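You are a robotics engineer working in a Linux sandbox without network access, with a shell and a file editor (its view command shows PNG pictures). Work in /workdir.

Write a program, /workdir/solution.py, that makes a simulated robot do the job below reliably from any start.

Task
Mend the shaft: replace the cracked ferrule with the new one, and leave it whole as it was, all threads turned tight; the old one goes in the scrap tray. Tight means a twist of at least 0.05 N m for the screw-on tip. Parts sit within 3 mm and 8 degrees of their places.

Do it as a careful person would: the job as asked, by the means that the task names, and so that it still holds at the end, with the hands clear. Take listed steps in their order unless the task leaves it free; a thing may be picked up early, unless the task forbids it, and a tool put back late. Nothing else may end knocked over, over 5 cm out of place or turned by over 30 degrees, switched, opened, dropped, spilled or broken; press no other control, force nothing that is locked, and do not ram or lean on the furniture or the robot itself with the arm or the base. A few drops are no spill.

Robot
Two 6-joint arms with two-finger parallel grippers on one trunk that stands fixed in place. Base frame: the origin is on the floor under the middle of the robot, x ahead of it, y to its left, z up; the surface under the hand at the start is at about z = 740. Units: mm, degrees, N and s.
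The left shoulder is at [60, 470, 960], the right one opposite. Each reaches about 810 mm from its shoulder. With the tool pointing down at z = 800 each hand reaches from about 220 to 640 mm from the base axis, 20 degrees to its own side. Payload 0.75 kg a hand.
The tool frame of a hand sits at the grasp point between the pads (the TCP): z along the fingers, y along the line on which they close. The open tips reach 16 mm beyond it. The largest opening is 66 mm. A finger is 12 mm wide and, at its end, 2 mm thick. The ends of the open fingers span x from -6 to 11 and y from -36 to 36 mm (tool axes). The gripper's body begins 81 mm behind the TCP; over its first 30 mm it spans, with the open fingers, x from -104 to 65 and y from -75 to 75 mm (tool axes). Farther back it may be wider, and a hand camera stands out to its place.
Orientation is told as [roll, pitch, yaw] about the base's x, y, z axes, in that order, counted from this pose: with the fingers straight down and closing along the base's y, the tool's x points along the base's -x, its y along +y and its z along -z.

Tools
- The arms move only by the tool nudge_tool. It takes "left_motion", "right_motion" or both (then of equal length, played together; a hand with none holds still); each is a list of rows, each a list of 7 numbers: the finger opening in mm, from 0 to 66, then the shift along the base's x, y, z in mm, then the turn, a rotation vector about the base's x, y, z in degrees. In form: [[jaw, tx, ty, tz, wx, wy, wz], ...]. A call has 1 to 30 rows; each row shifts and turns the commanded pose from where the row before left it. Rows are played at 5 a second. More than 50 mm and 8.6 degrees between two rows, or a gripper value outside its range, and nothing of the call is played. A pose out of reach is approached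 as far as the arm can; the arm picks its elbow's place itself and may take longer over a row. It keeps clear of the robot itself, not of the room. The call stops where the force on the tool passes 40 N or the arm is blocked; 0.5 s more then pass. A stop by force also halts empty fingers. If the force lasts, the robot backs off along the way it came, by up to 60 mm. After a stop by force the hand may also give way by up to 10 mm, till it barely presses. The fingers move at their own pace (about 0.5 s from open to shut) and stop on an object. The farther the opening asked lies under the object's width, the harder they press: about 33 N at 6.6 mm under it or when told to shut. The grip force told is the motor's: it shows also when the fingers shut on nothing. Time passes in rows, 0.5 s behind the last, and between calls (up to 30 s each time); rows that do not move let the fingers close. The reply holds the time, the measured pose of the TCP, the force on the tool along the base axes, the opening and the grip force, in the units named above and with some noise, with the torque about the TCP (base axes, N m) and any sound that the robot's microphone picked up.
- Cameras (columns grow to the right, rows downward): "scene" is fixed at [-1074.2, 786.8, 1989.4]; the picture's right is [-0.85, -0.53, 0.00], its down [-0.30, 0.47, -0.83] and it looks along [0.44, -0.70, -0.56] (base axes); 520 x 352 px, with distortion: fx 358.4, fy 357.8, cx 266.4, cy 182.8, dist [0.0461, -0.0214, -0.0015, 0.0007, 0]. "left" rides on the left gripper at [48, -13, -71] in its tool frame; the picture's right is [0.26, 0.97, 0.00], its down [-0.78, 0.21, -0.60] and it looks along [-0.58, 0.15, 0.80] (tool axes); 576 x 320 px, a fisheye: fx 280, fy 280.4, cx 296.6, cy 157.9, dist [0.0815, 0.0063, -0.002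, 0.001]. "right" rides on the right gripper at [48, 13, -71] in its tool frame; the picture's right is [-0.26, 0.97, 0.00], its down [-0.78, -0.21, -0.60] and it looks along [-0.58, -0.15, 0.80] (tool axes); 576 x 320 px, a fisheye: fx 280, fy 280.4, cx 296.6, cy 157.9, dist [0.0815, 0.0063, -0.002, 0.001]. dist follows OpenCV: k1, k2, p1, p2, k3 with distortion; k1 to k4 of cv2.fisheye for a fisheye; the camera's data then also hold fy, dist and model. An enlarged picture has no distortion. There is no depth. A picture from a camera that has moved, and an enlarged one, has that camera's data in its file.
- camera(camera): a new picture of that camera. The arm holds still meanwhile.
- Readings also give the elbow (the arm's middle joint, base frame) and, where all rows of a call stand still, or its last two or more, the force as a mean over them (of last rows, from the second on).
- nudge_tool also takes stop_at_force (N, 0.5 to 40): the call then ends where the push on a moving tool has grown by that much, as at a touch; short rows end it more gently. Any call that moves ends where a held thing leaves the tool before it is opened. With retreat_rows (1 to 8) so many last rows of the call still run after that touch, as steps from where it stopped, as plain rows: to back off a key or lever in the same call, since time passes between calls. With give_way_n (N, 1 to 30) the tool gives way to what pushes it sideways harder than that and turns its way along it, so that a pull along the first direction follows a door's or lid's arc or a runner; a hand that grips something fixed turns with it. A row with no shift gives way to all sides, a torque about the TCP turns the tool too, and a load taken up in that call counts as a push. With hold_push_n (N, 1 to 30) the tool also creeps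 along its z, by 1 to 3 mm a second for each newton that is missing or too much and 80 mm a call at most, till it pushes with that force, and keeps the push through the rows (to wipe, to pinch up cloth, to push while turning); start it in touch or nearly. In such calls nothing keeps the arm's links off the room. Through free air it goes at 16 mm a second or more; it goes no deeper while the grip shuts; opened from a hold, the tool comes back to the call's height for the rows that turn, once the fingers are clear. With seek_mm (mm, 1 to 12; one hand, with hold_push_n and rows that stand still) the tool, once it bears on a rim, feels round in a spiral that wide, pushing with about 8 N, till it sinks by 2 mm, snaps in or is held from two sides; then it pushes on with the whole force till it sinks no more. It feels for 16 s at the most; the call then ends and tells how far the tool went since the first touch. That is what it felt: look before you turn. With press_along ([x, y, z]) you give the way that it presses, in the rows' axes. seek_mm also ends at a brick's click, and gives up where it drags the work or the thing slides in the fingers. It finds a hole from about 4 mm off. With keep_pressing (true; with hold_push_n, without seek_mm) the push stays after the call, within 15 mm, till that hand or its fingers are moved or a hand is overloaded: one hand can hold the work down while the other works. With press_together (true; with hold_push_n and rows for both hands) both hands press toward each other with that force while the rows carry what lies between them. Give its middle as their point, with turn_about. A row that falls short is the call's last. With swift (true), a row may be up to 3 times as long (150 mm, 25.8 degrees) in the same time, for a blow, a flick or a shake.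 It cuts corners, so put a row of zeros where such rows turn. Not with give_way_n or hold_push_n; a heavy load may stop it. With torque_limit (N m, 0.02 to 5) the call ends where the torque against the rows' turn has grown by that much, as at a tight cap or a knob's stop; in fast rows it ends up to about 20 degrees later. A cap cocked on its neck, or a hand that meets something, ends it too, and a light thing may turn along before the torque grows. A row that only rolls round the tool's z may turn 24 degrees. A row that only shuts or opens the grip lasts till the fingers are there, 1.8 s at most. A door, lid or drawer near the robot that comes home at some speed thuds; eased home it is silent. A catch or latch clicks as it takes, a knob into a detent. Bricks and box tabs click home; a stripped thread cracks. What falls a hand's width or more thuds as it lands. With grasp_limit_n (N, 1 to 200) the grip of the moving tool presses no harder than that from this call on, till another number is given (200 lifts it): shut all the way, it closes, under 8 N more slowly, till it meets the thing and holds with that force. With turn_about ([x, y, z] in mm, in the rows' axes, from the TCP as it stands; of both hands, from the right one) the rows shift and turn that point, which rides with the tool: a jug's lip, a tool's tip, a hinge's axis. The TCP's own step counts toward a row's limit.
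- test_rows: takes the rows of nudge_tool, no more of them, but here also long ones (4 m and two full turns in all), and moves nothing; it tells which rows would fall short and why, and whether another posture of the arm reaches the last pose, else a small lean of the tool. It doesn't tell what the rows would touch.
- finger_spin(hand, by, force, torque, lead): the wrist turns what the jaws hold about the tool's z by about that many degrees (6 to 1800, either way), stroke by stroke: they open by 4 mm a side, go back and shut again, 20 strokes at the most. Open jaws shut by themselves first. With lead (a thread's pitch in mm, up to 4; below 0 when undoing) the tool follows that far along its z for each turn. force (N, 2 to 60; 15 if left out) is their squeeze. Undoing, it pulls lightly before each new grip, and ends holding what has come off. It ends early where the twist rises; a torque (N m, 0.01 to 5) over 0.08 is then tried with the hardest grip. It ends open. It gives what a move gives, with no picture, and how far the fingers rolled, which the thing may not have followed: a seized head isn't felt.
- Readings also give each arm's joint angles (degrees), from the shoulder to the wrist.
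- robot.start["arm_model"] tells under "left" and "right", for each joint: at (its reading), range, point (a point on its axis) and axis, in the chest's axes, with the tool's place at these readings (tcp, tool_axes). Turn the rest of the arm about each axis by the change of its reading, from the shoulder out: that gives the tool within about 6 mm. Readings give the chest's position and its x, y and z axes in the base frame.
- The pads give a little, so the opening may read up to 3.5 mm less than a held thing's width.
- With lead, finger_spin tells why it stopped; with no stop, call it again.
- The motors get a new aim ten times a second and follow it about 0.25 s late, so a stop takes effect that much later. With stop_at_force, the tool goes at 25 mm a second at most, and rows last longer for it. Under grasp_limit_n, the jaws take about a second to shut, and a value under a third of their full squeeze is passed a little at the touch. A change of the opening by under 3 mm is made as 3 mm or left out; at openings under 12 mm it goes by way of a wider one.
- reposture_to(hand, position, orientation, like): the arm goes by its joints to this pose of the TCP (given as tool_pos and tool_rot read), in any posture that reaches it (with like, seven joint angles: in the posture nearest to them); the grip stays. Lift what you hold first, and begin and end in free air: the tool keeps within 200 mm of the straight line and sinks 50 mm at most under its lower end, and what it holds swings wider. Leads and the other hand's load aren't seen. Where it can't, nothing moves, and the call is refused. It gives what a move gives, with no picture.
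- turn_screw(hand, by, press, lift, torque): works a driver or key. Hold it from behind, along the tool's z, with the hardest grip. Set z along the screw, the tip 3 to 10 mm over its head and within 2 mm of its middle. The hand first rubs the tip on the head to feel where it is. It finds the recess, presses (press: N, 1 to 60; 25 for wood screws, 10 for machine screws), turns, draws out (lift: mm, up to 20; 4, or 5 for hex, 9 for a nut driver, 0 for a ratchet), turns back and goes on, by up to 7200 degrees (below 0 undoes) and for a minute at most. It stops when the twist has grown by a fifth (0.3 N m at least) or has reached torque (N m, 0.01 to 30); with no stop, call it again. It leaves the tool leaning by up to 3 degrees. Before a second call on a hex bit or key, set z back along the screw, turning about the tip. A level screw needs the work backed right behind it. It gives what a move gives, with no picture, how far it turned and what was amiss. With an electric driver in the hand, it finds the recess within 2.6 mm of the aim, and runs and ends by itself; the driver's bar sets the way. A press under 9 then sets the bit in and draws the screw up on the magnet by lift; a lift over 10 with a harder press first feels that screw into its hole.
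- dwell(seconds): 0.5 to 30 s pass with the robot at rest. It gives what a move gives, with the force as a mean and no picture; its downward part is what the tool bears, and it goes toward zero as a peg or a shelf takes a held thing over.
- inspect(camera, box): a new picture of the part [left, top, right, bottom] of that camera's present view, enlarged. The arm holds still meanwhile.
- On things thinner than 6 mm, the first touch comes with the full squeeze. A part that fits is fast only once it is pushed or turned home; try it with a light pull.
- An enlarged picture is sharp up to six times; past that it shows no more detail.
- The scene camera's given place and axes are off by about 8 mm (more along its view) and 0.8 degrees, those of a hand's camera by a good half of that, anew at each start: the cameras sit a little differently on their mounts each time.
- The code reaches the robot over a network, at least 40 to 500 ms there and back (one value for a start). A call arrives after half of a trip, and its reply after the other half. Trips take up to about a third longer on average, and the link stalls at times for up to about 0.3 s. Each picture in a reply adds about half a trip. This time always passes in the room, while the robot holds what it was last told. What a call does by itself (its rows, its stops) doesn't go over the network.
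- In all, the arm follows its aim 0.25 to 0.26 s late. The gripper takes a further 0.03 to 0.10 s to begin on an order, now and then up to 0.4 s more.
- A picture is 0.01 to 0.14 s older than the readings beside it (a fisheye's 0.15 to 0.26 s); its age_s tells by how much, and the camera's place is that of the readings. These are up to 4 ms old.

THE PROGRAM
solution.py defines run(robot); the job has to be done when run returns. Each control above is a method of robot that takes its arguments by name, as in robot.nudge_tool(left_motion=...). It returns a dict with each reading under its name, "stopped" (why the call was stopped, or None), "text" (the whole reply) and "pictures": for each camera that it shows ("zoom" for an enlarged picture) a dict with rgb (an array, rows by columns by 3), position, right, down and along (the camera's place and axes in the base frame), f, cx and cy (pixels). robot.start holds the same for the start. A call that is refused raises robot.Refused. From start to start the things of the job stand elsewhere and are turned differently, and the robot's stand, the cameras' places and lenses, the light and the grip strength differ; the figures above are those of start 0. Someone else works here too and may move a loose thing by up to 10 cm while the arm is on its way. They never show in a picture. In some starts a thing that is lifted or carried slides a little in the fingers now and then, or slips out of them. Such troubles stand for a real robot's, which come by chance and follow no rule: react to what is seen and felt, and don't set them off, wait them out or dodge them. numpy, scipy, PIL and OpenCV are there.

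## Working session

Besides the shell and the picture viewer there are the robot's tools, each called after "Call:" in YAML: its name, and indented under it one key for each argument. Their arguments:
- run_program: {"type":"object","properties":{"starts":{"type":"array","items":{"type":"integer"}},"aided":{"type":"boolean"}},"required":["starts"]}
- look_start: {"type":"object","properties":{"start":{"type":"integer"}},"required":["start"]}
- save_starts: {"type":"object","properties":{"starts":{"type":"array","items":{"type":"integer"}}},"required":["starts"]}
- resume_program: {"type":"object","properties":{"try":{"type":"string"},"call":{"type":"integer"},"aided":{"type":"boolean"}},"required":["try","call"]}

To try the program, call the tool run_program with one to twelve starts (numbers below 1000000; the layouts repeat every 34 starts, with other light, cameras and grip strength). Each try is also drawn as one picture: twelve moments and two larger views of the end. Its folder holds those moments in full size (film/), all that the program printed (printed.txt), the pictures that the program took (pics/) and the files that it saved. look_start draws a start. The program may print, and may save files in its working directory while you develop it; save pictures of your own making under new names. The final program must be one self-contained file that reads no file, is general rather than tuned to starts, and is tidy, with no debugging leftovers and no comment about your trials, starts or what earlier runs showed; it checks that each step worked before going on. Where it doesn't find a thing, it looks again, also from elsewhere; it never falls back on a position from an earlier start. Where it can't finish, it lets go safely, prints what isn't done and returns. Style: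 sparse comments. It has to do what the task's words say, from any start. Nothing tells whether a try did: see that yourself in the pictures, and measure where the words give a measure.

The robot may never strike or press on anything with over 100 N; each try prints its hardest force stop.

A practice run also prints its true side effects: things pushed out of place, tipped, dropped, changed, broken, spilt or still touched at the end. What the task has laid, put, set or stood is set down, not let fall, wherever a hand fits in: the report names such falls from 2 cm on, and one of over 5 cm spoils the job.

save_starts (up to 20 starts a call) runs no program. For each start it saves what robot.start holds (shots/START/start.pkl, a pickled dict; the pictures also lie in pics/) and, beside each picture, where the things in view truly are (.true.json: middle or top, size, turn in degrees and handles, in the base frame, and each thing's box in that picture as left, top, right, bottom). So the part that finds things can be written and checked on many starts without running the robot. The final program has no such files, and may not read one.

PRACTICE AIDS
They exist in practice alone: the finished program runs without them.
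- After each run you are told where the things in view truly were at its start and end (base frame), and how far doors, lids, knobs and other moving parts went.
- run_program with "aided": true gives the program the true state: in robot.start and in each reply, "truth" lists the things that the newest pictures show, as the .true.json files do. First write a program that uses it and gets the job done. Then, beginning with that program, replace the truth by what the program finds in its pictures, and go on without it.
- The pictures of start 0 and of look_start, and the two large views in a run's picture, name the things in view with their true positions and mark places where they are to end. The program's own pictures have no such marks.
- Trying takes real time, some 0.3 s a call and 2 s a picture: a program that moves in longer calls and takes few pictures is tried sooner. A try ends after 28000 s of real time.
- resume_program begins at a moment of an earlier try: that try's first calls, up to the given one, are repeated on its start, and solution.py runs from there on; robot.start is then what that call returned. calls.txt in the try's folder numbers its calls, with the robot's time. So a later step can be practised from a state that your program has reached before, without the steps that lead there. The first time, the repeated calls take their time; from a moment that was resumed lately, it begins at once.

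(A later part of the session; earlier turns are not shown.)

```bash
cd /workdir && ls && ls runs | tail -20 && wc -l src/*.py && cat dev/lg.sh && dev/lg.sh 038_start102 235 290
```

```text
__pycache__
dev
keep
pics
runs
shots
solution.py
src
start0
view
035_start3
035_start33
035_start5
036_start23
037_start14
037_start19
037_start21
037_start33
038_start102
038_start108
038_start109
038_start119
038_start121
038_start127
038_start129
038_start130
038_start132
038_start133
038_start134
038_start135
  121 src/10_math.py
  227 src/20_vision.py
  119 src/25_bench.py
   99 src/27_parts.py
  256 src/30_arm.py
  173 src/35_plan.py
  659 src/40_job.py
 1654 total
#!/bin/bash
# lg.sh run from to : log between call numbers
awk -v a=$2 -v b=$3 '{ if (match($0,/^ *#[0-9]+/)) { n=substr($0,RSTART,RLENGTH); gsub(/[ #]/,"",n); n+=0 } if (n>=a && n<=b) print }' /workdir/runs/$1/log.txt | sed 's/, dtype=float32//; s/array//; s/  */ /g; s/\[ /[/g; s/ \]/]/g' | cut -c1-200
 #235 507s l [-139.09 60.15 244.1] y-31 l-6.1 F [2.73 -4.45 1.2] M [0.06, 0.12, 0.0] g 65.8 0.2 
 < survey ..
 MAP tray (([362., -132.]), '', -45) [530.5 28.53]
 < map_bench ..
 > locate cracked ferrule
 > examine cracked ferrule [364.3 -134.53 753.73] 0
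 #237 512s l [-71.85 -89.55 154.69] y-63 l15.5 F [-2.52 4.72 -0.5] M [0.07, 0.1, 0.01] g 50.4 0.1 
 FIND #238 cracked ferrule 0.89 [364.39 -134.34 755.36] tilt 0.0 col1 cr1 
 < examine True
> fit new ferrule
 > fetch new ferrule [426.72 0.17 820.] ..
 > locate new ferrule
 > examine new ferrule [286.11 158.7 759.87] 0
 #239 516s l [-135.89 172.91 154.7] y-54 l4.3 F [1.71 -1.8 -0.38] M [-0.03, -0.02, 0.02] g 50.4 0.1 
 FIND #240 new ferrule 0.91 [286.76 157.21 761.26] tilt 0.0 col1 cr0 
 < examine True
 > pick new ferrule [289.32 157.21 776.4]
 #241 522s l [-130.89 156.91 154.96] y180 l24.6 F [-2.64 1.94 -0.42] M [-0.03, -0.06, 0.05] g 25.6 0.0 
 #242 525s l [-131.36 157.54 77.6] y180 l24.7 F [-0.3 -0.7 0.7] M [0.03, 0.06, -0.06] g 25.6 0.1 
 > see_loose new ferrule
 FIND #243 new ferrule 0.94 [287.25 156.97 759.84] tilt 0.0 col1 cr0 
 #244 527s l [-136.62 156.89 48.28] y-180 l24.7 F [0.7 -0.8 0.2] M [0.05, 0.08, -0.04] g 25.6 0.0 
 > see_loose new ferrule
 FIND #245 new ferrule 0.14 [288.46 150.12 755.59] tilt 0.0 col1 cr0 
 TROUBLE the new ferrule is no longer where it was
> recover new ferrule
 #246 528s l [-136.84 156.68 47.4] y-180 l24.7 F [0.63 -0.43 0.97] M [0.04, 0.03, -0.05] g 29.6 0.1 
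 #247 531s l [-136.65 156.99 152.34] y-180 l24.9 F [-1. -0.2 -1.2] M [-0.09, -0.04, 0.0] g 29.6 0.1 
 #248 532s l [-136.01 156.35 152.3] y-180 l24.7 F [1.3 -1.3 0.1] M [0.02, 0.11, -0.01] g 29.6 0.1 
 > check_shaft new ferrule
 #249 537s l [7.91 10.01 153.39] y-52 l29.7 F [-2.34 2.48 0.29] M [0.07, 0.08, -0.02] g 49.7 0.0 
 #250 539s l [9.22 8.44 145.83] y-52 l30.1 F [1. 0.1 1.5] M [0.09, 0.06, 0.01] g 49.7 0.0 
 BLOCK #251 0.97 [-0.2 0.17 0.37 -0.16 -0.13 -0.14]
 LIFT #251 new ferrule None sup 0.17 col0 cr0 
 #252 543s l [-0.65 10.66 154.24] y-12 l29.6 F [-2.06 3.48 0.03] M [-0.14, -0.02, -0.03] g 49.7 0.1 
 #253 544s l [0.21 11.1 146.49] y-12 l29.7 F [0.1 -1.6 0.4] M [0.05, 0.04, 0.01] g 49.7 0.1 
 BLOCK #254 0.98 [0.52 -0.33 -0.37 0.08 -0.29 0.14]
 LIFT #254 new ferrule None sup 0.19 col0 cr0 
> fit new ferrule
 > fetch new ferrule [426.72 0.17 820.] ..
 > locate new ferrule
 > examine new ferrule [287.25 156.97 759.84] 0
 #255 548s l [-132.93 171. 154.32] y-54 l4.2 F [1.54 -2.11 -0.68] M [-0.09, -0.06, -0.01] g 49.7 0.1 
 FIND #256 new ferrule 0.58 [274.78 159.36 747.36] tilt 90.0 col1 cr0 
 < examine False
 > examine new ferrule [287.25 156.97 759.84] 45
 #257 552s l [-146.37 171.13 154.41] y-9 l4.3 F [1.63 -1.7 -1.03] M [-0.09, -0.02, 0.0] g 49.7 0.1 
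 FIND #258 new ferrule 0.78 [276.93 161.13 742.56] tilt 90.0 col1 cr0 
 < examine True
 > park new ferrule
 > pick new ferrule [275.72 153.95 755.76]
 #259 568s l [-154.91 129.79 154.02] y80 l44.6 F [-1.49 3.34 -0.32] M [-0.08, 0.01, -0.03] g 25.6 0.1 
 #260 570s l [-154.52 128.75 60.36] y80 l45.0 F [-1.4 2.6 0.6] M [0.08, 0.03, 0.0] g 25.6 0.0 
 > see_loose new ferrule
 FIND #261 new ferrule 0.3 [274.73 161.87 748.28] tilt 90.0 col1 cr0 
 TROUBLE the new ferrule is no longer where it was
> recover new ferrule
 #262 572s l [-154.63 128.31 60.01] y81 l44.9 F [-0.65 1.81 1.17] M [0.14, -0.02, 0.02] g 29.6 0.1 
 #263 574s l [-154.63 128.77 152.62] y80 l44.9 F [0.7 0.8 -2.2] M [-0.09, -0.03, 0.0] g 29.6 0.1 
 #264 575s l [-154.95 128.54 152.7] y81 l44.8 F [0.5 -0.9 0.3] M [0.06, -0.05, 0.06] g 29.6 0.0 
 > check_shaft new ferrule
 #265 581s l [8.44 9.87 153.88] y-52 l29.8 F [0.48 -1.32 0.89] M [0.08, 0.04, -0.03] g 49.7 0.2 
 #266 582s l [8.61 8.59 146.32] y-52 l30.1 F [-0.1 -0.3 1.8] M [0.12, 0.05, 0.01] g 49.7 0.1 
 BLOCK #267 0.98 [-0.78 0.57 0.57 -0.11 -0.07 -0.09]
 LIFT #267 new ferrule None sup 0.17 col0 cr0 
 #268 586s l [-0.25 11.31 154.9] y-12 l29.7 F [-1.81 3.78 0.07] M [-0.08, -0.01, -0.04] g 49.7 0.0 
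 #269 588s l [0.2 11.78 145.11] y-12 l29.8 F [0.5 -1. 1.7] M [0.06, 0.05, 0.05] g 49.7 0.2 
 BLOCK #270 0.93 [0.55 -0.3 -0.68 0.19 -0.22 0.12]
 LIFT #270 new ferrule None sup 0.19 col0 cr0 
> fit new ferrule
 > fetch new ferrule [426.72 0.17 820.] ..
 > locate new ferrule
 > examine new ferrule [276.93 161.13 742.56] 0
 #271 592s l [-145.81 179.2 154.89] y-55 l4.2 F [1.35 -2.28 -0.96] M [-0.07, -0.06, -0.06] g 49.7 0.0 
 FIND #272 new ferrule 0.58 [276.27 176.44 745.28] tilt 90.0 col0 cr0 
 < examine False
 > examine new ferrule [276.93 161.13 742.56] 45
 #273 595s l [-161.25 175.26 155.17] y-10 l4.3 F [1.26 -1.9 -0.69] M [-0.09, -0.04, 0.03] g 49.7 0.0 
 FIND #274 new ferrule 0.78 [279.44 160.45 738.52] tilt 90.0 col1 cr0 
 < examine True
 > park new ferrule
 > pick new ferrule [281.27 171.36 748.12]
 #275 612s l [-145.23 176.8 154.99] y80 l-34.9 F [2.08 -1.54 -0.5] M [0.05, 0.03, -0.08] g 25.7 0.1 
 #276 614s l [-144.06 175.98 51.41] y80 l-35.2 F [0.6 0.4 1.4] M [-0.03, 0.06, -0.05] g 25.7 0.0 
 > see_loose new ferrule
 FIND #277 new ferrule 0.58 [274.49 159.22 749.49] tilt 90.0 col1 cr0 
 #278 616s l [-150.98 166.61 25.51] y80 l-35.1 F [-1.2 1.9 1.3] M [-0.08, 0.05, -0.05] g 25.7 0.0 
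 > see_loose new ferrule
 FIND #279 new ferrule 0.75 [274.64 160. 749.85] tilt 90.0 col1 cr0 
 #280 618s l [-151.08 166.39 23.42] y80 l-35.1 F [-1.32 1.23 1.77] M [-0.03, 0.07, -0.08] g 25.7 0.1 
 #281 620s l [-150.17 162.97 11.1] y81 l-35.2 F [-2.4 3.7 9.8] M [-0.09, -0.03, 0.0] g 25.4 0.2 
 #282 621s l [-148.85 160.82 10.75] y80 l-35.4 F [-4.3 6. 14.4] M [-0.1, -0.1, -0.03] g 25.0 0.1 
 TROUBLE something is in the left arm's way
> recover new ferrule
 #283 623s l [-149.38 160.45 11.04] y80 l-35.4 F [-1.24 1.1 3.48] M [-0.04, -0.01, 0.01] g 30.2 0.0 
 #284 626s l [-148.17 161.48 152.79] y81 l-34.8 F [0.5 -0.3 -2.] M [-0.02, -0.04, 0.07] g 30.6 0.0 
 #285 627s l [-148.06 161.38 152.99] y80 l-34.8 F [1. -0.5 -0.8] M [-0.07, 0.07, -0.03] g 30.6 0.1 
 > check_shaft new ferrule
 #286 634s l [8.21 10.02 153.83] y-52 l29.7 F [-1.6 3.2 -0.1] M [0.01, 0.09, 0.0] g 50.4 0.1 
 #287 635s l [8.42 9.81 154.04] y-52 l29.7 F [-1.79 2.29 0.49] M [0.02, 0.1, 0.03] g 50.4 0.0 
 #288 636s l [8.69 8.49 146.25] y-52 l30.1 F [0.8 0.4 1.8] M [0.12, 0.08, -0.04] g 50.4 0.0 
 BLOCK #289 0.97 [-0.52 0.35 0.61 -0.13 -0.06 -0.1]
 LIFT #289 new ferrule None sup 0.17 col0 cr0 
 #290 640s l [-0.09 11.6 153.86] y-12 l29.9 F [-2.05 3.13 -0.31] M [-0.09, -0.02, 0.0] g 50.4 0.1 
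```

```bash
cd /workdir && cat src/30_arm.py
```

```text
# ---------------------------------------------------------------- arms

LINKS = np.array([[0, 0, 0], [59.55, 0, 300], [0, 0, 200], [0, 0, 100], [0, 0, 104.7], [0, 0, 95.0]])
JOINT_LOW = np.array([-60, -60, 27, -120, 14, -170.0])
JOINT_HIGH = np.array([120, 67, 150, 120, 122, 170.0])
SAG = np.array([0.0, 1.1, 0.45, 0.0, 0.1, 0.0])
FRICTION = np.array([0.12, 0.72, 0.3, 0.08, 0.1, 0.15])


class Arm:
    """One arm: its calibration, its camera, and moves that allow for the joints' friction."""

    def __init__(self, robot, side):
        self.robot, self.side = robot, side
        self.sign = 1 if side == "left" else -1
        self.shoulder = np.array(robot.start["arm_model"][side]["point"][1]) + robot.start["chest position"]
        self.errors, self.sightings = np.zeros(9), []
        self.trim = np.zeros(6)
        self.jaw, self.load, self.held = 66.0, None, None
        self.note(robot.start)
        self.command = self.chain(self.joints)[0]
        picture = robot.start["pictures"][side]
        self.lens = Shot(picture, None)
        axes = turn(turn_vector(self.command[:3, :3].T @ np.c_[picture["right"], picture["down"], picture["along"]]))
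        self.mount = frame(carry(inverse(self.command), picture["position"]), axes)

    def chain(self, joints):
        """The tool's pose and Jacobian by the drawing."""
        axes, place, pivots, hinges = np.eye(3), self.shoulder, [], []
        for index, (angle, link) in enumerate(zip(joints, LINKS)):
            hinge = np.array([0.0, 1.0, 0.0]) if index in (1, 2, 4) else -self.sign * UP
            pivots.append(place)
            hinges.append(axes @ hinge)
            axes = axes @ turn(hinge * angle)
            place = place + axes @ link
        hinges = np.array(hinges)
        return frame(place, axes), np.vstack([np.radians(np.cross(hinges, place - pivots)).T, hinges.T])

    def pose_at(self, joints, errors=None):
        errors = self.errors if errors is None else errors
        return frame(errors[6:]) @ self.chain(joints + errors[:6])[0]

    def joints_for(self, pose, spare=0.0):
        """The readings at which the tool truly has this pose, or None where it is out of reach."""
        wrist = pose[:3, 3] - pose[:3, 2] * LINKS[4:, 2].sum() - self.shoulder - self.errors[6:]
        upper, fore, span = norm(LINKS[1]), LINKS[2:4, 2].sum(), norm(wrist)
        if not 150 < span < upper + fore:
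            return None
        kink = np.degrees(np.arctan2(LINKS[1, 0], LINKS[1, 2]))
        lift = np.degrees(np.arccos((upper ** 2 + span ** 2 - fore ** 2) / (2 * upper * span)))
        shoulder = np.degrees(np.arctan2(norm(wrist[:2]), wrist[2])) - lift - kink
        elbow = np.degrees(np.arccos((span ** 2 - upper ** 2 - fore ** 2) / (2 * upper * fore))) + kink
        rest = (turn(UP * bearing(wrist)) @ turn((0, shoulder + elbow, 0))).T @ pose[:3, :3]
        joints = np.array([-self.sign * bearing(wrist), shoulder, elbow, -self.sign * bearing(rest[:, 2]),
                           tilt_of(rest), -self.sign * bearing(rest[2] * (-1, 1, 0))]) - self.errors[:6]
        return joints if ((joints > JOINT_LOW + spare) & (joints < JOINT_HIGH - spare)).all() else None

    @property
    def pose(self):
        return self.pose_at(self.joints)

    @property
    def eye(self):
        return self.pose @ self.mount

    @property
    def height(self):
        return height_of(self.pose)

    def note(self, reply):
        """Take in a reply; the tool's position sharpens the coarser joint readings."""
        joints = np.delete(np.array(reply[self.side + "_joint angles"], float), 2)
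        pose, jacobian = self.chain(joints)
        slopes = jacobian[:3]
        miss = np.array(reply[self.side + "_tool_pos"]) - pose[:3, 3]
        self.joints = joints + slopes.T @ np.linalg.solve(slopes @ slopes.T + 2 * np.eye(3), miss)
        self.gap = float(reply[self.side + "_finger_gap"])
        self.force = np.array(reply.get(self.side + "_mean force", reply[self.side + "_ft_force"]), float)
        self.reply = reply

    def burden(self, joints):
        """The shoulder's sag and friction grow with the hand's reach."""
        reach = norm((carry(self.chain(joints)[0], -100 * UP) - self.shoulder)[:2])
        return np.array([1, reach / 500, 1, 1, 1, 1])

    def aim(self, joints, way=0.0):
        """The motor aims that bring the joints here, each coming the given way (-1 to 1)."""
        return joints - self.trim + (way * FRICTION - SAG) * self.burden(joints)

    def sync(self):
        """Give the arm an outright command, so that the rows count from a known pose."""
        self.trim = np.zeros(6)
        pose = self.chain(self.aim(self.joints))[0]
        position = np.round(pose[:3, 3], 1)
        angles = np.round(Rotation.from_matrix(pose[:3, :3] @ DOWNWARD).as_euler("xyz", degrees=True), 1)
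        with suppress(self.robot.Refused):
            self.note(self.robot.reposture_to(hand=self.side, position=position.tolist(), orientation=angles.tolist(),
                                              like=self.reply[self.side + "_joint angles"]))
            self.command = frame(position, Rotation.from_euler("xyz", angles, degrees=True).as_matrix() @ DOWNWARD)

    def play(self, aims, **options):
        """Send motor aims (joint angles), one to a row; None keeps the last aim."""
        rows, poses, last = [], [], self.command
        for aim in aims:
            goal = last if aim is None else self.chain(aim)[0]
            count = 2
            while count > 1:
                shift, swing = goal[:3, 3] - last[:3, 3], turn_vector(goal[:3, :3] @ last[:3, :3].T)
                rolls = norm(shift) < 0.1 and norm(np.cross(swing, last[:3, 2])) < 0.05
                count = int(max(norm(shift) / 49, norm(swing) / (23 if rolls else 8.5))) + 1
                shift, swing = np.round(shift / count, 1), np.round(swing / count, 2)
                last = frame(last[:3, 3] + shift, turn(swing) @ last[:3, :3])
                rows.append([float(v) for v in (self.jaw, *shift, *swing)])
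                poses.append(last)
        for first in range(0, len(rows), 30):
            batch = rows[first:first + 30]
            self.note(self.robot.nudge_tool(**{self.side + "_motion": batch}, **options))
            self.command = poses[first + len(batch) - 1]
            stop = self.reply["stopped"] or "out of reach" in self.reply["text"] and "it fell short"
            if stop:
                self.command = self.chain(self.aim(self.joints))[0]
            if self.load and self.gap < 4:
                lost, self.load = self.load, None
                raise Trouble("the %s slipped out of the fingers" % lost.name)
            if stop:
                raise Trouble("the %s arm stopped: %s" % (self.side, stop))

    def follow(self, path, rest=1, free=True):
        """Bring the joints along a path, each aim led by the joint's sag and friction."""
        start = self.joints
        ways = np.tanh(np.diff([start] + path, axis=0) * len(path) / 0.04)
        self.play([self.aim(start, ways[0]), *map(self.aim, path, ways)] + [None] * rest)
        if free:
            if abs(self.force[2]) > 12 or norm(self.miss(self.pose_at(path[-1]))) > 25:
                raise Trouble("something is in the %s arm's way" % self.side)
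            self.trim = np.clip(self.trim + 0.35 * np.clip(self.joints - path[-1], -1, 1), -2.5, 2.5)

    def glide(self, goal, pace=25.0, **options):
        """Move the tool in a straight line, by pace mm a row at most."""
        start = self.pose
        swing = norm(turn_vector(goal[:3, :3] @ start[:3, :3].T))
        count = int(max(norm(goal[:3, 3] - start[:3, 3]) / pace, swing / 7.0)) + 1
        path = [self.joints_for(blend(start, goal, (k + 1) / count)) for k in range(count)]
        if path[-1] is None:
            raise Trouble("a place is out of the %s arm's reach" % self.side)
        self.follow([joints for joints in path if joints is not None], **options)

    def travel(self, goal):
        """Go a long way: the tool in a straight line, turning as the joints would have it."""
        start, end = self.joints, self.joints_for(goal)
        if end is None:
            raise Trouble("a place is out of the %s arm's reach" % self.side)
        origin = self.pose[:3, 3]
        count = int(max(norm(goal[:3, 3] - origin) / 25, abs(end - start).max() / 7)) + 2
        path = []
        for share in np.arange(1, count + 1) / count:
            joints = start + share * (end - start)
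            straight = self.joints_for(frame(origin + share * (goal[:3, 3] - origin), self.pose_at(joints)[:3, :3]))
            path.append(joints if straight is None or abs(straight - joints).max() > 25 else straight)
        self.follow(path, rest=2)

    def outward(self, point):
        return bearing(np.asarray(point)[:2] - self.shoulder[:2])

    def viewpoints(self, point, height, swing, least):
        """Poses with the fingertips at this height whose camera looks down at the point, the steepest first."""
        for lean in range(least, 50, 4):
            axes = attitude(self.outward(point) + swing, lean)
            sight = axes @ (-0.25, 0.0, 1.0)
            place = UP * (TABLE + height) - axes[:, 2] * FINGERTIP
            eye = place + axes @ self.mount[:3, 3]
            pose = frame(place + point - eye - sight * (point[2] - eye[2]) / sight[2], axes)
            if self.joints_for(pose, 4) is not None:
                yield pose

    def viewpoint(self, point, height, swing, least):
        for share in (1, 0.5, 0.25, 0):
            for pose in self.viewpoints(point, height, share * swing, least):
                return pose
        raise Trouble("a place is out of the %s arm's sight" % self.side)

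    def retire(self):
        self.travel(frame(self.shoulder + (220, -50 * self.sign, 100), DOWNWARD))

    def miss(self, goal):
        tip = (0, 0, FINGERTIP)
        return carry(goal, tip) - carry(self.pose, tip)

    def settle(self, goal, across, upright, tries=20):
        for _ in range(tries):
            miss = self.miss(goal)
            swing = norm(turn_vector(goal[:3, :3] @ self.pose[:3, :3].T))
            if norm(miss[:2]) < across and abs(miss[2]) < upright and swing < 1.3:
                return True
            self.glide(goal, 8)
        return False

    def set_jaw(self, opening, **options):
        self.jaw = float(opening)
        self.play([None], **options)

    def resistance(self):
        """The torque against a clockwise turn of the hand."""
        return -float(self.reply[self.side + "_moment"] @ self.chain(self.joints)[0][:3, 2])

    def _shot(self, picture):
        shot = Shot(picture, self.eye)
        for hull in finger_hulls(self.gap):
            shot.cover(carry(self.pose, hull), 4)
        return shot

    def look(self):
        shot = self._shot(self.robot.camera(camera=self.side)["pictures"][self.side])
        if self.load:
            shot.cover(self.load.outline(self.pose @ self.held, 1), 2)
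        return shot

    def zoom(self, points, margin=8):
        """An enlarged picture that holds these points (base frame)."""
        pixels = np.clip(self.lens.project(carry(inverse(self.eye), points)), 0, self.lens.size)
        low, high = pixels.min(0), pixels.max(0)
        half = float(np.clip((high - low).max() / 2 + margin, 46, self.lens.size[1] / 2))
        middle = np.clip((low + high) / 2, half, self.lens.size - half)
        box = [int(v) for v in (*(middle - half), *(middle + half))]
        return self._shot(self.robot.inspect(camera=self.side, box=box)["pictures"]["zoom"])

    def find_mount(self):
        """Place the camera on the hand by the outline of the fingers."""
        edges = finger_edges(self.gap)
        shot = self.zoom(carry(self.pose, edges[:, :3]), 16)
        shot.clear[:] = 1
        given = inverse(self.mount)
        guesses = [frame(unit(given[:3, 3]) * depth) @ given for depth in range(-18, 19, 3)]
        fits = [fit_edges(shot, lambda eye: edges, frame(guess[:3, 3], given[:3, :3]), [9, 9, 9, 0.2, 0.2, 0.3],
                          (24, 14, 8, 4, 2), given)
                for guess in search_edges(shot, lambda eye: edges, guesses, 150, keep=3)]
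        pose, support = max(fits, key=lambda fit: fit[1])
        if support > 0.7:
            self.mount = inverse(pose)
        return support > 0.7

    def calibrate(self, seen, block):
        """Refit the joints' offsets and the shoulder's place to the views of the block."""
        self.sightings = self.sightings[:4] + self.sightings[4:][-4:] + [(self.joints, seen)]
        top = frame((0, 0, 110))
        back = inverse(block @ top)

        def misses(errors):
            rows = [untwist(back @ self.pose_at(joints, errors) @ self.mount @ pose @ top) * (3, 3, 2, 5, 5, 5)
                    for joints, pose in self.sightings]
            rows[-1] *= (4, 4, 3, 1, 1, 1)
            return np.r_[np.ravel(rows), errors / (20, 1.2, 1.2, 2, 2, 2, 200, 200, 4)]

        self.errors = least_squares(misses, self.errors, x_scale="jac", method="lm", max_nfev=80).x
```

```bash
cd /workdir && cat src/40_job.py | head -420
```

```text
# ---------------------------------------------------------------- the job

SQUEEZE, FIRM_SQUEEZE, HARDEST = 20, 28, 200
TOUCH = 5.0
TIGHT = 0.06  # the twist asked for, plus the wrist's own friction


class Job:
    def __init__(self, robot):
        self.arms = [Arm(robot, side) for side in ("left", "right")]
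        self.old = Part("cracked ferrule", 80, 20, 4.2, 4.7, WHITE)
        self.new = Part("new ferrule", 80, 20, 4.2, 4.7, WHITE)
        self.collar = Part("collar", 100, 8, 2.85, 3.45, BRASS)
        self.tip = Part("tip", 108, 12, 2.85, 3.45, BLUE)
        self.parts = [self.old, self.new, self.collar, self.tip]
        self.bench = Bench(self.parts)
        self.arm = self.worker = self.arms[0]
        self.stance = None
        self.outlooks = cycle([(300, 55), (300, 20), (220, 60)])
        self.troubles = (Trouble, robot.Refused)

    # ---- moving about

    def rise(self):
        if self.arm.height < CRUISE - 10:
            self.arm.glide(aloft(self.arm.pose), 20)

    def go(self, goal, jaw=None):
        """Up, across and down."""
        arm = self.arm
        if norm(arm.miss(goal)[:2]) > 12 or norm(untwist(inverse(arm.pose) @ goal)[3:]) > 20:
            self.rise()
            arm.jaw = arm.jaw if jaw is None else jaw
            arm.travel(aloft(goal))
        arm.jaw = arm.jaw if jaw is None else jaw
        if norm(arm.miss(goal)) > 4 and min(arm.height, height_of(goal)) < CRUISE - 1 or norm(arm.miss(goal)) > 15:
            arm.glide(goal, 15)

    def use(self, arm):
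        """Hand the bench over to this arm."""
        if arm is not self.arm:
            self.rise()
            self.arm.retire()
            self.arm = arm
        if not arm.sightings:
            self.learn()

    # ---- looking

    def level(self):
        return max([80] + [part.seat + 2 * part.half for part in self.parts if part.mounted])

    def fit_block(self, block, wide=False):
        """A close picture of the block, the block's pose in the camera and the support for it."""
        arm, level = self.arm, self.level()
        shot = arm.zoom(carry(block, np.r_[rim((40, 66, 25)), rim((15, 15, 126))]), 25 if wide else 4)
        if arm.load:
            shot.cover(arm.load.outline(arm.pose @ arm.held, 0.7), 2)

        def model(eye):
            return block_edges(eye, level)

        guess = inverse(arm.eye) @ block
        if wide:
            guesses = [frame(unit(guess[:3, 3]) * depth) @ guess @ twist([0, 0, 25, x, y, z]) @ frame(-25 * UP)
                       for depth in (-8, 8) for x in (-3, 0, 3) for y in (-3, 0, 3) for z in (-4, 0, 4)]
            fits = [fit_edges(shot, model, pose, [15, 15, 15, 5, 5, 5], (16, 12, 8, 5, 3, 2))
                    for pose in search_edges(shot, model, guesses, 130, keep=4, shrink=4)]
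        else:
            fits = [fit_edges(shot, model, pose, [4, 4, 4, 1, 1, 1], anchor=guess)
                    for pose in [guess] + search_edges(shot, model, [guess], 40)]
        return (shot, *max(fits, key=lambda fit: fit[1]))

    def see_block(self):
        """Look at the block and true the arm on it."""
        for wide in (False, True):
            shot, seen, support = self.fit_block(self.bench.block, wide)
            if support > 0.6:
                self.arm.calibrate(seen, self.bench.block)
                shot.eye = self.bench.block @ inverse(seen)
                return shot
        raise Trouble("the clamp block is not in sight")

    def learn(self):
        """Calibrate the arm in use on its fingertips and on the block, seen from three sides."""
        arm, bench = self.arm, self.bench
        middle = carry(bench.block, 42 * UP)
        for swing in (0, 35, -35, 70, -70):
            self.go(arm.viewpoint(middle, 175, swing, 6), 40)
            if not arm.find_mount():
                continue
            guess = sight_shaft(arm.look(), None if arm is self.worker else bench.block)[1]
            _, seen, support = self.fit_block(frame(guess[:3, 3], bench.block[:3, :3]), wide=True)
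            if support > 0.65:
                break
        else:
            raise Trouble("the shaft was not found")
        if arm is self.worker:
            found = arm.eye @ seen
            bench.block = frame((*found[:2, 3], TABLE), turn(UP * bearing(found[:, 0])))
        arm.calibrate(seen, bench.block)
        for swing in (50, -50):
            self.go(arm.viewpoint(carry(bench.block, 70 * UP), CRUISE, swing, 20))
            self.see_block()

    def survey(self, centre, span, count):
        """Pictures that together cover the bench round a centre."""
        arm, bench = self.arm, self.bench
        cells = np.array([(x, y, TABLE) for x, y in GRID[::14, ::14].reshape(-1, 2)])
        cells = cells[(abs(cells - centre)[:, :2].max(1) < span) & (abs(cells[:, 0] - 400) < 190)
                      & (bench.clearance(cells) > -2)]
        poses = [frame((x, y, TABLE + 260), attitude(arm.outward((x, y)) + arm.sign * swing, lean))
                 for x in (290, 360, 430) for y in centre[1] + np.arange(-240, 241, 60)
                 for swing in (-30, 0, 30, 60) for lean in (-22, -6)]
        poses = [pose for pose in poses if arm.joints_for(pose, 4) is not None and arm.sign * pose[1, 3] > -150]
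        if not arm.load:
            self.rise()
            arm.set_jaw(66)
        lens, gains = arm.look(), []
        for pose in poses:
            local = carry(inverse(pose @ arm.mount), cells)
            gains.append(lens.shows(lens.project(local)) * (310 / np.linalg.norm(local, axis=1)) ** 3)
        have, shots = np.zeros(len(cells)), []
        for _ in range(min(count, len(poses))):
            best = int(np.sqrt(have + np.array(gains)).sum(1).argmax())
            have += gains.pop(best)
            self.go(poses.pop(best))
            shots.append(bench.hide_shaft(arm.look()))
        return shots

    def map_bench(self, count=6):
        """Find the tray, the leaflet and the bare mat."""
        bench = self.bench
        shots = self.survey(bench.block[:3, 3], 300, count)
        mats = [mat for mat in map(Shot.mat_colour, shots) if mat is not None]
        if not mats:
            raise Trouble("the bench mat was not found")
        bench.mat = np.median(mats, 0)
        ground = TopView(shots, 3)
        bench.leaflet, bench.room = ground.leaflet() or bench.leaflet, ground.room()
        score, tray = TopView(shots, 15).tray()
        bench.tray = tray if score > 0.5 else None
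        return shots

    def go_and_see(self, point, liked=0):
        """Go where the shaft does not hide the point, if there is such a place."""
        arm, options = self.arm, []
        for swing in (liked, 0, 45, -45):
            for pose in arm.viewpoints(point, CRUISE, swing, 4):
                if self.bench.clearance(carry(pose, HAND_CORNERS)).min() > 15:
                    sight = np.linspace(point, carry(pose, arm.mount[:3, 3]), 40)
                    sight = sight[sight[:, 2] < TABLE + 125] - self.bench.block[:3, 3]
                    options.append((-min(np.linalg.norm(sight[:, :2], axis=1).min(), 35), pose))
                    break
        if options:
            self.go(cheapest(options)[1], None if arm.load else 50)
        return bool(options)

    def examine(self, part, point, swing):
        """Look closely for the part round a point on the bench."""
        if not self.go_and_see(point, swing):
            return False
        shot = self.bench.hide_shaft(self.arm.zoom(point + rim((56, 56, 0))))
        for support, pose in part.find(shot, [frame(point, axes) for axes in part.rests()], 22):
            taken = any(norm(other.pose[:2, 3] - pose[:2, 3]) < 10 for other in self.parts
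                        if other is not part and other.pose is not None)
            if support > 0.6 and not taken and part.is_like(shot, pose, self.bench.mat):
                part.pose = pose
                return True
        return False

    def search(self, part, shots, swing):
        """Examine the specks of the part's colour that these pictures show, and the top of the block."""
        bench, view, cells = self.bench, TopView(shots, 4 + part.half), plane(4 + part.half)
        score = view.specks(part.hue) * view.bounds() * (bench.clearance(plane(0)) > 4)
        score[GRID[..., 0] > bench.block[0, 3] + 170] *= 0.3
        score[beyond(bench.block, BLOCK, cells) < 9] *= 0.3
        if bench.tray is not None:
            score[abs(beyond(bench.tray, TRAY, cells)) < 12] *= 0.4
        points = [cells[cell] for value, cell in peaks(score, 8, 20) if value > 0]
        points += [carry(bench.block, (0, y, BLOCK[2] + part.half)) for y in (-20, 20)]
        return any(self.examine(part, point, swing) for point in points)

    def locate(self, part):
        """Find a loose part: where it was last, else anywhere on the bench."""
        self.use(self.worker)
        if part.pose is not None and any(self.examine(part, part.pose[:3, 3], swing) for swing in (0, 45)):
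            return
        part.pose = None
        for arm, count, swing in ((self.worker, 7, 0), (self.worker, 14, -45), (self.arms[1], 10, 0)):
            self.use(arm)
            if self.search(part, self.map_bench(count), swing):
                return
        raise Trouble("the %s was not found" % part.name)

    def see_loose(self, part):
        sight = unit(part.pose[:3, 3] - self.arm.eye[:3, 3])
        guesses = [frame(sight * depth) @ part.pose for depth in (0, -5, 5)]
        support, pose = part.find(self.arm.zoom(part.outline(part.pose, 8)), guesses, 8)[0]
        if support < 0.42:
            raise Trouble("the %s is no longer where it was" % part.name)
        part.pose = pose

    def unmask(self, shot):
        """Mask no more of a picture than the fingers' ends, to see what is between them."""
        shot.clear[:] = 1
        for hull in finger_hulls(self.arm.gap + 2.5)[:2]:
            shot.cover(carry(self.arm.pose, hull), 0)
        return shot

    def see_on_shaft(self, part, low=0.0, high=None):
        """Look for the part on the shaft; gives its lift over its seat, or None."""
        shot, seat = self.unmask(self.see_block()), self.bench.seat(part)
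        high = STUD_TOP - part.seat if high is None else high
        fits = [fit_edges(shot, part.edges_on_stud, inverse(shot.eye) @ raised(seat, lift),
                          (0.15, 0.15, 2, 0.3, 0.3, 0.01), (8, 5, 3, 2)) for lift in np.arange(low, high + 0.1)]
        for seen, support in sorted(fits, key=lambda fit: -fit[1]):
            pose = shot.eye @ seen
            *aside, lift = pose[:3, 3] - seat[:3, 3]
            in_line = norm(aside) < 2.5 and lift > -2
            if support > 0.4 and in_line and part.has_colour(shot, pose, self.bench.mat, WOOD):
                part.pose = raised(seat, max(lift, 0.0))
                return float(lift)
        return None

    def check_shaft(self, part):
        """The part's lift as seen from the side, or None where it is not on the shaft."""
        self.use(self.worker)
        for swing in (0, 40):
            self.go(self.arm.viewpoint(carry(self.bench.block, 95 * UP), 145, swing, 30), 50)
            lift = self.see_on_shaft(part)
            if lift is not None:
                break
        if lift is None and part.mounted:
            part.pose = None
        part.mounted = lift is not None
        return lift

    def see_held(self):
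        """Refit the pose of a part that is held by its sides."""
        arm, part = self.arm, self.arm.load
        if round(arm.held[1, 2]):
            return
        shot = self.unmask(arm.zoom(part.outline(arm.pose @ arm.held, 6)))
        back, lean = inverse(arm.mount), lean_of(arm.held)
        guesses = [back @ frame(arm.held[:3, 3] * (1, 0, 1) + slide * UP, attitude(0, lean + change).T)
                   for slide in (0, -4, 4) for change in (0, -6, 6, -12, 12, -20, 20)]
        fits = []
        for slid in guesses[:1] + search_edges(shot, part.edges, guesses, 90, keep=5):
            held = arm.mount @ slid
            guess = back @ frame(held[:3, 3], attitude(0, lean_of(held)).T)
            fits.append(fit_edges(shot, part.edges, guess, (3, 0.5, 3, 0.05, 0.7, 0.01)))
        seen, support = max(fits, key=lambda fit: fit[1] + 0.05 * (fit is fits[0]))
        if support > 0.4:
            arm.held = arm.mount @ seen

    def is_bare(self, point, hue, radius):
        """Whether nothing but this colour shows round a point."""
        if not self.go_and_see(point):
            return False
        shot = self.arm.look()
        points = np.stack([arc(point, ring, 0, 180, 24)[:, :3] for ring in np.linspace(3, radius, 6)])
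        tones = shot.tones(points, self.bench.mat)[shot.shows(shot.pixels(points))]
        return len(tones) > 40 and (likeness(tones, hue, 0.14) > 0.37).mean() > 0.96

    # ---- handling

    def close_in(self, part, tool):
        """Bring the open fingers to their place round a part."""
        leeway = 1.0 if part.pose[2, 2] < 0.5 else 0.3 + 0.2 * part.half
        if not self.arm.settle(tool, 1.0, leeway):
            raise Trouble("the hand does not come to rest at the %s" % part.name)

    def shut(self, part, squeeze=SQUEEZE):
        arm = self.arm
        span = span_of(part, gripped(arm.pose, part))
        arm.set_jaw(0, grasp_limit_n=squeeze)
        if arm.gap > span + 0.5:
            arm.set_jaw(0)
        if not span - 4 < arm.gap < span + 2.5:
            raise Trouble("the fingers missed the %s" % part.name)

    def hold(self, part):
        self.arm.load, self.arm.held = part, gripped(self.arm.pose, part)
        part.mounted, part.pose = False, None

    def let_go(self):
        arm = self.arm
        if arm.load:
            arm.load.pose, arm.load = arm.pose @ arm.held, None
        arm.set_jaw(np.clip(arm.gap + 10, GRIP_OPENING - 3, GRIP_OPENING + 4))

    def lower(self, goal, step, further):
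        """Step straight down to the goal and this much further; gives the height left at a touch, or None."""
        arm = self.arm
        for height in np.arange(-arm.miss(goal)[2] - step, -further - step, -step):
            arm.glide(raised(goal, height), 2, free=False)
            if arm.force[2] > TOUCH:
                return -arm.miss(goal)[2]
        return None

    def pick(self, part, tool):
        """Take a part from the bench, steering by the camera on the way down."""
        arm = self.arm
        grip = inverse(part.pose) @ tool
        height = 2 * part.depth(part.pose) + 7
        self.go(backed(tool, APPROACH), max(GRIP_OPENING, span_of(part, inverse(grip)) + 10))
        self.see_loose(part)
        arm.glide(backed(part.pose @ grip, height), 15)
        self.see_loose(part)
        arm.glide(backed(part.pose @ grip, height - 3), 3, rest=2)
        arm.glide(backed(part.pose @ grip, 2.5), 5)
        self.close_in(part, part.pose @ grip)
        self.shut(part)
        self.hold(part)
        self.rise()
        self.see_held()

    def set_down(self, tool, point):
        arm, part = self.arm, self.arm.load
        self.go(raised(tool, 20))
        self.see_held()
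        tool = raised(tool, point[2] + part.depth(tool @ arm.held) - (tool @ arm.held)[2, 3])
        arm.glide(raised(tool, 5), 3)
        self.lower(tool, 1.5, 6)
        self.let_go()
        arm.glide(raised(arm.pose, 22), 6)

    def put_away(self, into_tray=False):
        """Set the held part down in the tray or on bare mat, with a last look at the place."""
        arm, bench = self.arm, self.bench
        for last_try in (False, False, True):
            if into_tray:
                points = [] if bench.tray is None else [carry(bench.tray, TRAY_FLOOR * UP)]
            else:
                points = bench.spots({arm, self.worker})
            options = []
            for rank, point in enumerate(points):
                cost, tool = bench.placing(arm, arm.load, arm.held, point)
                options.append((cost + rank, tool, point))
            if cheapest(options)[0] < np.inf:
                _, tool, point = cheapest(options)
                if self.is_bare(point, *((STEEL, 28) if into_tray else (MAT, 18))) or last_try:
                    return self.set_down(tool, point)
            self.map_bench()
        if not into_tray:
            raise Trouble("there is no place for the %s" % arm.load.name)
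        self.put_away()

    def park(self, part):
        """Stand a loose part on the mat where the working arm can take it well."""
        options = []
        for arm in self.arms:
            for spot, roll in product(self.bench.spots({arm, self.worker})[:3], (0, -12, 12)):
                cost, tool = self.bench.grip(arm, part, spot, roll=roll)
                options.append((cost + 15 * (arm is not self.worker) + MAKESHIFT * bool(roll), tool, arm))
        if cheapest(options)[0] == np.inf:
            raise Trouble("no hand can get at the %s" % part.name)
        _, tool, arm = cheapest(options)
        self.use(arm)
        self.pick(part, tool)
        self.put_away()

    def fetch(self, part, point, arms):
        """Get a loose part into one of these hands with a grip that suits the point where it is to go."""
        for _ in range(5):
            self.locate(part)
            for arm in arms:
                cost, tool = self.bench.grip(arm, part, point, self.stance[0] if part.domed else 12)
                if cost < (1.9 if part.cracked else 0.9) * MAKESHIFT:
                    self.use(arm)
                    return self.pick(part, tool)
            self.park(part)
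        raise Trouble("the %s could not be taken up" % part.name)

    def reach_on_shaft(self, part, yaw, lean):
        """Bring the open fingers round a part on the shaft."""
        arm = self.arm
        self.go(raised(grip_pose(part, yaw, lean), max(2 * part.half + 8, 124 - part.foot())), GRIP_OPENING)
        lift = part.foot() - part.seat
        if self.see_on_shaft(part, max(lift - 2, 0), lift + 1) is None:
            raise Trouble("the %s is not where it was on the shaft" % part.name)
        arm.glide(raised(grip_pose(part, yaw, lean), 2), 5)
        self.see_block()
        self.close_in(part, grip_pose(part, yaw, lean))

    def draw_off(self, part):
        """Lift the gripped part straight off the stud."""
        arm = self.arm
        start, clear = arm.pose, STUD_TOP + 8 - part.foot()
        self.hold(part)
        for height in np.linspace(0, clear, int(clear / 12) + 2)[1:]:
            arm.glide(raised(start, height), 2.5, free=False)
        self.rise()
        self.see_held()

    def put_on(self, part):
        """Lower the held part over the stud till it bears."""
        arm, bench = self.arm, self.bench
        seat, over = carry(bench.block, UP * part.seat), STUD_TOP - part.seat
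        goal = None
        for _ in range(8):
            cost, tool = bench.placing(arm, part, arm.held, seat)
            lean = wrap(2 * lean_of(arm.held)) / 2
            if cost == np.inf or part.domed and abs(lean - self.stance[0]) > 40:
                break
            yaw = self.stance[2] if part.domed and abs(lean - self.stance[0]) < 2.5 else yaw_of(tool)
            last, goal = goal, frame(seat + UP * part.half, attitude(yaw, lean)) @ frame(-arm.held[:3, 3])
            self.go(raised(goal, over + 14))
            if last is None:
                self.see_held()
                continue
            self.see_block()
            arm.settle(raised(goal, over + 5), 1.0, 1.5, 4)
            self.see_block()
            arm.settle(raised(goal, over + 3), 0.5, 1.5, 12)
            lift = self.lower(raised(goal, over), 1.5, 5.5)
            if part.domed and (lift is None or lift < -0.9):
                return
            if lift is None:
```

```bash
cd /workdir && sed -n 420,660p src/40_job.py
```

```text
            if lift is None:
                arm.glide(raised(goal, 1), 1.5, free=False)
                self.lower(goal, 1.5, 2)
                return
            goal = None
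        self.put_away()
        raise Trouble("the %s does not go onto the shaft" % part.name)

    # ---- the thread

    def stroke(self, angle):
        """Swing the hand round the shaft, following the thread if the fingers are shut."""
        arm, block = self.arm, self.bench.block
        rise = PITCH * angle / 360 * (arm.jaw == 0)
        shares = np.linspace(0, 1, int(abs(angle) / (6 if self.stance[0] else 21)) + 2)
        if self.stance[0]:
            path = [arm.joints_for(block @ twist(share * np.r_[rise * UP, angle * UP]) @ inverse(block) @ arm.pose)
                    for share in shares[1:]]
            arm.follow([joints for joints in path if joints is not None], rest=int(arm.jaw > 0), free=arm.jaw > 0)
        else:
            aim = arm.aim(arm.joints_for(raised(arm.pose, rise)))
            arm.play([aim + np.eye(6)[5] * arm.sign * angle * share for share in shares])

    def swing_back(self, yaw):
        """Open and return to this yaw for a new grip on the tip; gives the tip's lift."""
        arm, tip = self.arm, self.tip
        lean, first, last = self.stance
        self.let_go()
        middle = (first + last) / 2
        self.stroke(yaw - middle - wrap(yaw_of(arm.pose) - middle))
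        before = tip.foot() - tip.seat
        lift = self.see_on_shaft(tip, before - 3, before + 2)
        if lift is None:
            raise Trouble("the tip is not where it was on the shaft")
        self.close_in(tip, grip_pose(tip, yaw, lean))
        return lift

    def comes_free(self):
        """Try the gripped tip with a light pull."""
        arm, tip = self.arm, self.tip
        start, before = arm.pose, tip.pose
        for height in np.arange(2, 8, 1.2):
            arm.glide(raised(start, height), 2, free=False)
            if arm.force[2] < -TOUCH - 1:
                return False
            if -arm.miss(start)[2] > 3:
                break
        low = tip.foot() - tip.seat
        lift = self.see_on_shaft(tip, low, low + 6)
        if lift is not None and lift < low + 2:
            return False
        tip.pose = raised(before, 0.4 - arm.miss(start)[2])
        return True

    def unscrew(self):
        lean, first, last = self.stance
        self.reach_on_shaft(self.tip, first, lean)
        for _ in range(int(3600 / (last - first))):
            self.shut(self.tip, FIRM_SQUEEZE if self.tip.foot() < self.tip.seat + 0.3 else SQUEEZE)
            self.stroke(last - first)
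            if self.tip.foot() > self.tip.seat + 3.9 and self.comes_free():
                return self.draw_off(self.tip)
            self.swing_back(first)
        raise Trouble("the tip does not come off")

    def screw_on(self):
        """Turn the tip, which is between the fingers, down till the twist keeps over the mark."""
        arm, tip = self.arm, self.tip
        _, first, last = self.stance
        lifts, per_turn = [tip.foot() - tip.seat], int(np.ceil(360 / (last - first)))
        excess = 0.0
        for _ in range(int(4000 / (last - first))):
            near_home = lifts[-1] < 1.6
            stalled = len(lifts) > per_turn and lifts[-1] > lifts[-1 - per_turn] - 0.3
            self.shut(tip, (HARDEST if stalled else FIRM_SQUEEZE) if near_home else SQUEEZE)
            if stalled and not near_home:
                self.lower(arm.pose, 1.0, 3)
            grip, left = carry(inverse(arm.pose), tip.pose[:3, 3]), last - first
            while left > 3 and norm((carry(arm.pose, grip) - tip.pose[:3, 3])[:2]) < 2.5:
                angle = min(left, (5 if excess else 20) if near_home or stalled else 360)
                self.stroke(-angle)
                left -= angle
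                excess = max(0.0, excess + min(arm.resistance() - TIGHT, 0.05))
                if excess > 0.16:
                    self.let_go()
                    return near_home
            lifts.append(self.swing_back(last))
        return False

    # ---- the steps

    def find_shaft(self, _):
        """Look over the bench with both hands; the one nearer to the shaft does the work."""
        sightings, (inward, yaw) = [], next(self.outlooks)
        for arm in self.arms:
            self.arm = arm
            arm.errors, arm.sightings = np.zeros(9), []
            arm.sync()
            arm.travel(frame(arm.shoulder + (260, -inward * arm.sign, 60), attitude(-yaw * arm.sign, -10)))
            sightings.append(sight_shaft(arm.look()))
        block = self.bench.block = max(sightings, key=lambda sighting: sighting[0])[1]
        self.arms.sort(key=lambda arm: norm(arm.shoulder - block[:3, 3]) - 15 * arm.sign)
        self.worker, self.arm = self.arms
        for part in (self.old, self.collar, self.tip):
            part.mounted = True
        self.use(self.worker)
        for part in (self.old, self.collar, self.tip):
            part.pose = self.bench.seat(part)
        self.stance = stance_for(self.worker, self.tip)

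    def take_off(self, part):
        self.use(self.worker)
        arm, bench = self.arm, self.bench
        if part.mounted and part.domed:
            self.unscrew()
        elif part.mounted:
            points = bench.spots([arm])
            if part.cracked and bench.tray is not None:
                points.insert(0, carry(bench.tray, TRAY_FLOOR * UP))
            tools = (bench.grip(arm, part, point) for point in points)
            tool = next((tool for cost, tool in tools if cost < np.inf), None)
            if tool is None:
                raise Trouble("there is no place for the %s" % part.name)
            self.reach_on_shaft(part, yaw_of(tool), lean_of(inverse(tool)))
            self.shut(part)
            self.draw_off(part)
        if arm.load:
            self.put_away(into_tray=part.cracked)
        else:
            self.locate(part)

    def scrap(self, part):
        """See that the part is in the tray, and put it there if it is not."""
        for _ in range(4):
            if self.arm.load:
                self.put_away(into_tray=True)
            self.use(self.worker)
            for count in (6, 14):
                self.map_bench(count)
                if self.bench.tray is not None:
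                    break
            else:
                raise Trouble("the scrap tray was not found")
            self.locate(part)
            if self.bench.in_tray(part):
                return
            self.fetch(part, carry(self.bench.tray, TRAY_FLOOR * UP), self.arms)
        raise Trouble("the %s does not stay in the tray" % part.name)

    def fit(self, part):
        arm, bench = self.worker, self.bench
        if self.arm.load and self.arm is not arm:
            self.put_away()
        if not part.mounted:
            if not arm.load:
                self.fetch(part, carry(bench.block, UP * part.seat), [arm])
            self.put_on(part)
            part.mounted, part.pose, arm.load = True, arm.pose @ arm.held, None
        elif not part.domed and part.foot() > part.seat + 1.2:
            self.reach_on_shaft(part, arm.outward(part.pose[:3, 3]) + 40, 20)
            self.shut(part)
            arm.glide(raised(arm.pose, part.seat - part.foot() - 1), 1.5, free=False)
        if part.domed:
            self.tighten()
        else:
            self.let_go()
        arm.glide(raised(arm.pose, max(130 - arm.height, 5)), 6)
        lift = self.check_shaft(part)
        if lift is None or lift > 1.2:
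            raise Trouble("the %s is not in its place" % part.name)

    def tighten(self):
        arm, (lean, _, last) = self.arm, self.stance
        if arm.jaw or norm(turn_vector(arm.pose[:3, :3] @ attitude(last, lean).T)) > 4:
            self.let_go()
            arm.glide(raised(arm.pose, 15), 4)
            self.reach_on_shaft(self.tip, last, lean)
        if not self.screw_on():
            self.rise()
            self.unscrew()
            raise Trouble("the tip does not screw home")

    def recover(self, part):
        """Get into free air and see whether the part is on the shaft."""
        arm = self.arm
        if not arm.load:
            self.let_go()
        self.rise()
        arm.sync()
        if part and not arm.load and not (part.cracked and self.new.mounted or part is self.new and self.old.mounted):
            self.check_shaft(part)

    def attempt(self, step, part):
        for tries_left in range(5, -1, -1):
            try:
                if tries_left < 5:
                    self.recover(part)
                return step(part)
            except self.troubles:
                if not tries_left:
                    raise

    def leave(self):
        """Set down what is still held and take the hand clear."""
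        arm = self.arm
        if arm.load:
            with suppress(*self.troubles):
                self.put_away()
        with suppress(*self.troubles):
            if arm.load:
                self.lower(raised(arm.pose, -arm.height), 3, 0)
        with suppress(*self.troubles):
            self.let_go()
            self.rise()
            arm.retire()

    def work(self):
        steps = [("find the shaft", self.find_shaft, None),
                 ("find the new ferrule", self.locate, self.new),
                 ("unscrew the tip and set it aside", self.take_off, self.tip),
                 ("set the collar aside", self.take_off, self.collar),
                 ("take off the cracked ferrule", self.take_off, self.old),
                 ("put it in the scrap tray", self.scrap, self.old),
                 ("fit the new ferrule", self.fit, self.new),
                 ("fit the collar", self.fit, self.collar),
                 ("screw the tip on tight", self.fit, self.tip),
                 ("check the scrap tray", self.scrap, self.old)]
        try:
            while steps:
                self.attempt(*steps[0][1:])
                steps.pop(0)
        except Exception as trouble:
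            print("Stopped: %s. Not done: %s." % (trouble, ", ".join(step[0] for step in steps)))
        else:
            print("The shaft is mended and the cracked ferrule is in the scrap tray.")
        self.leave()


def run(robot):
    Job(robot).work()
```

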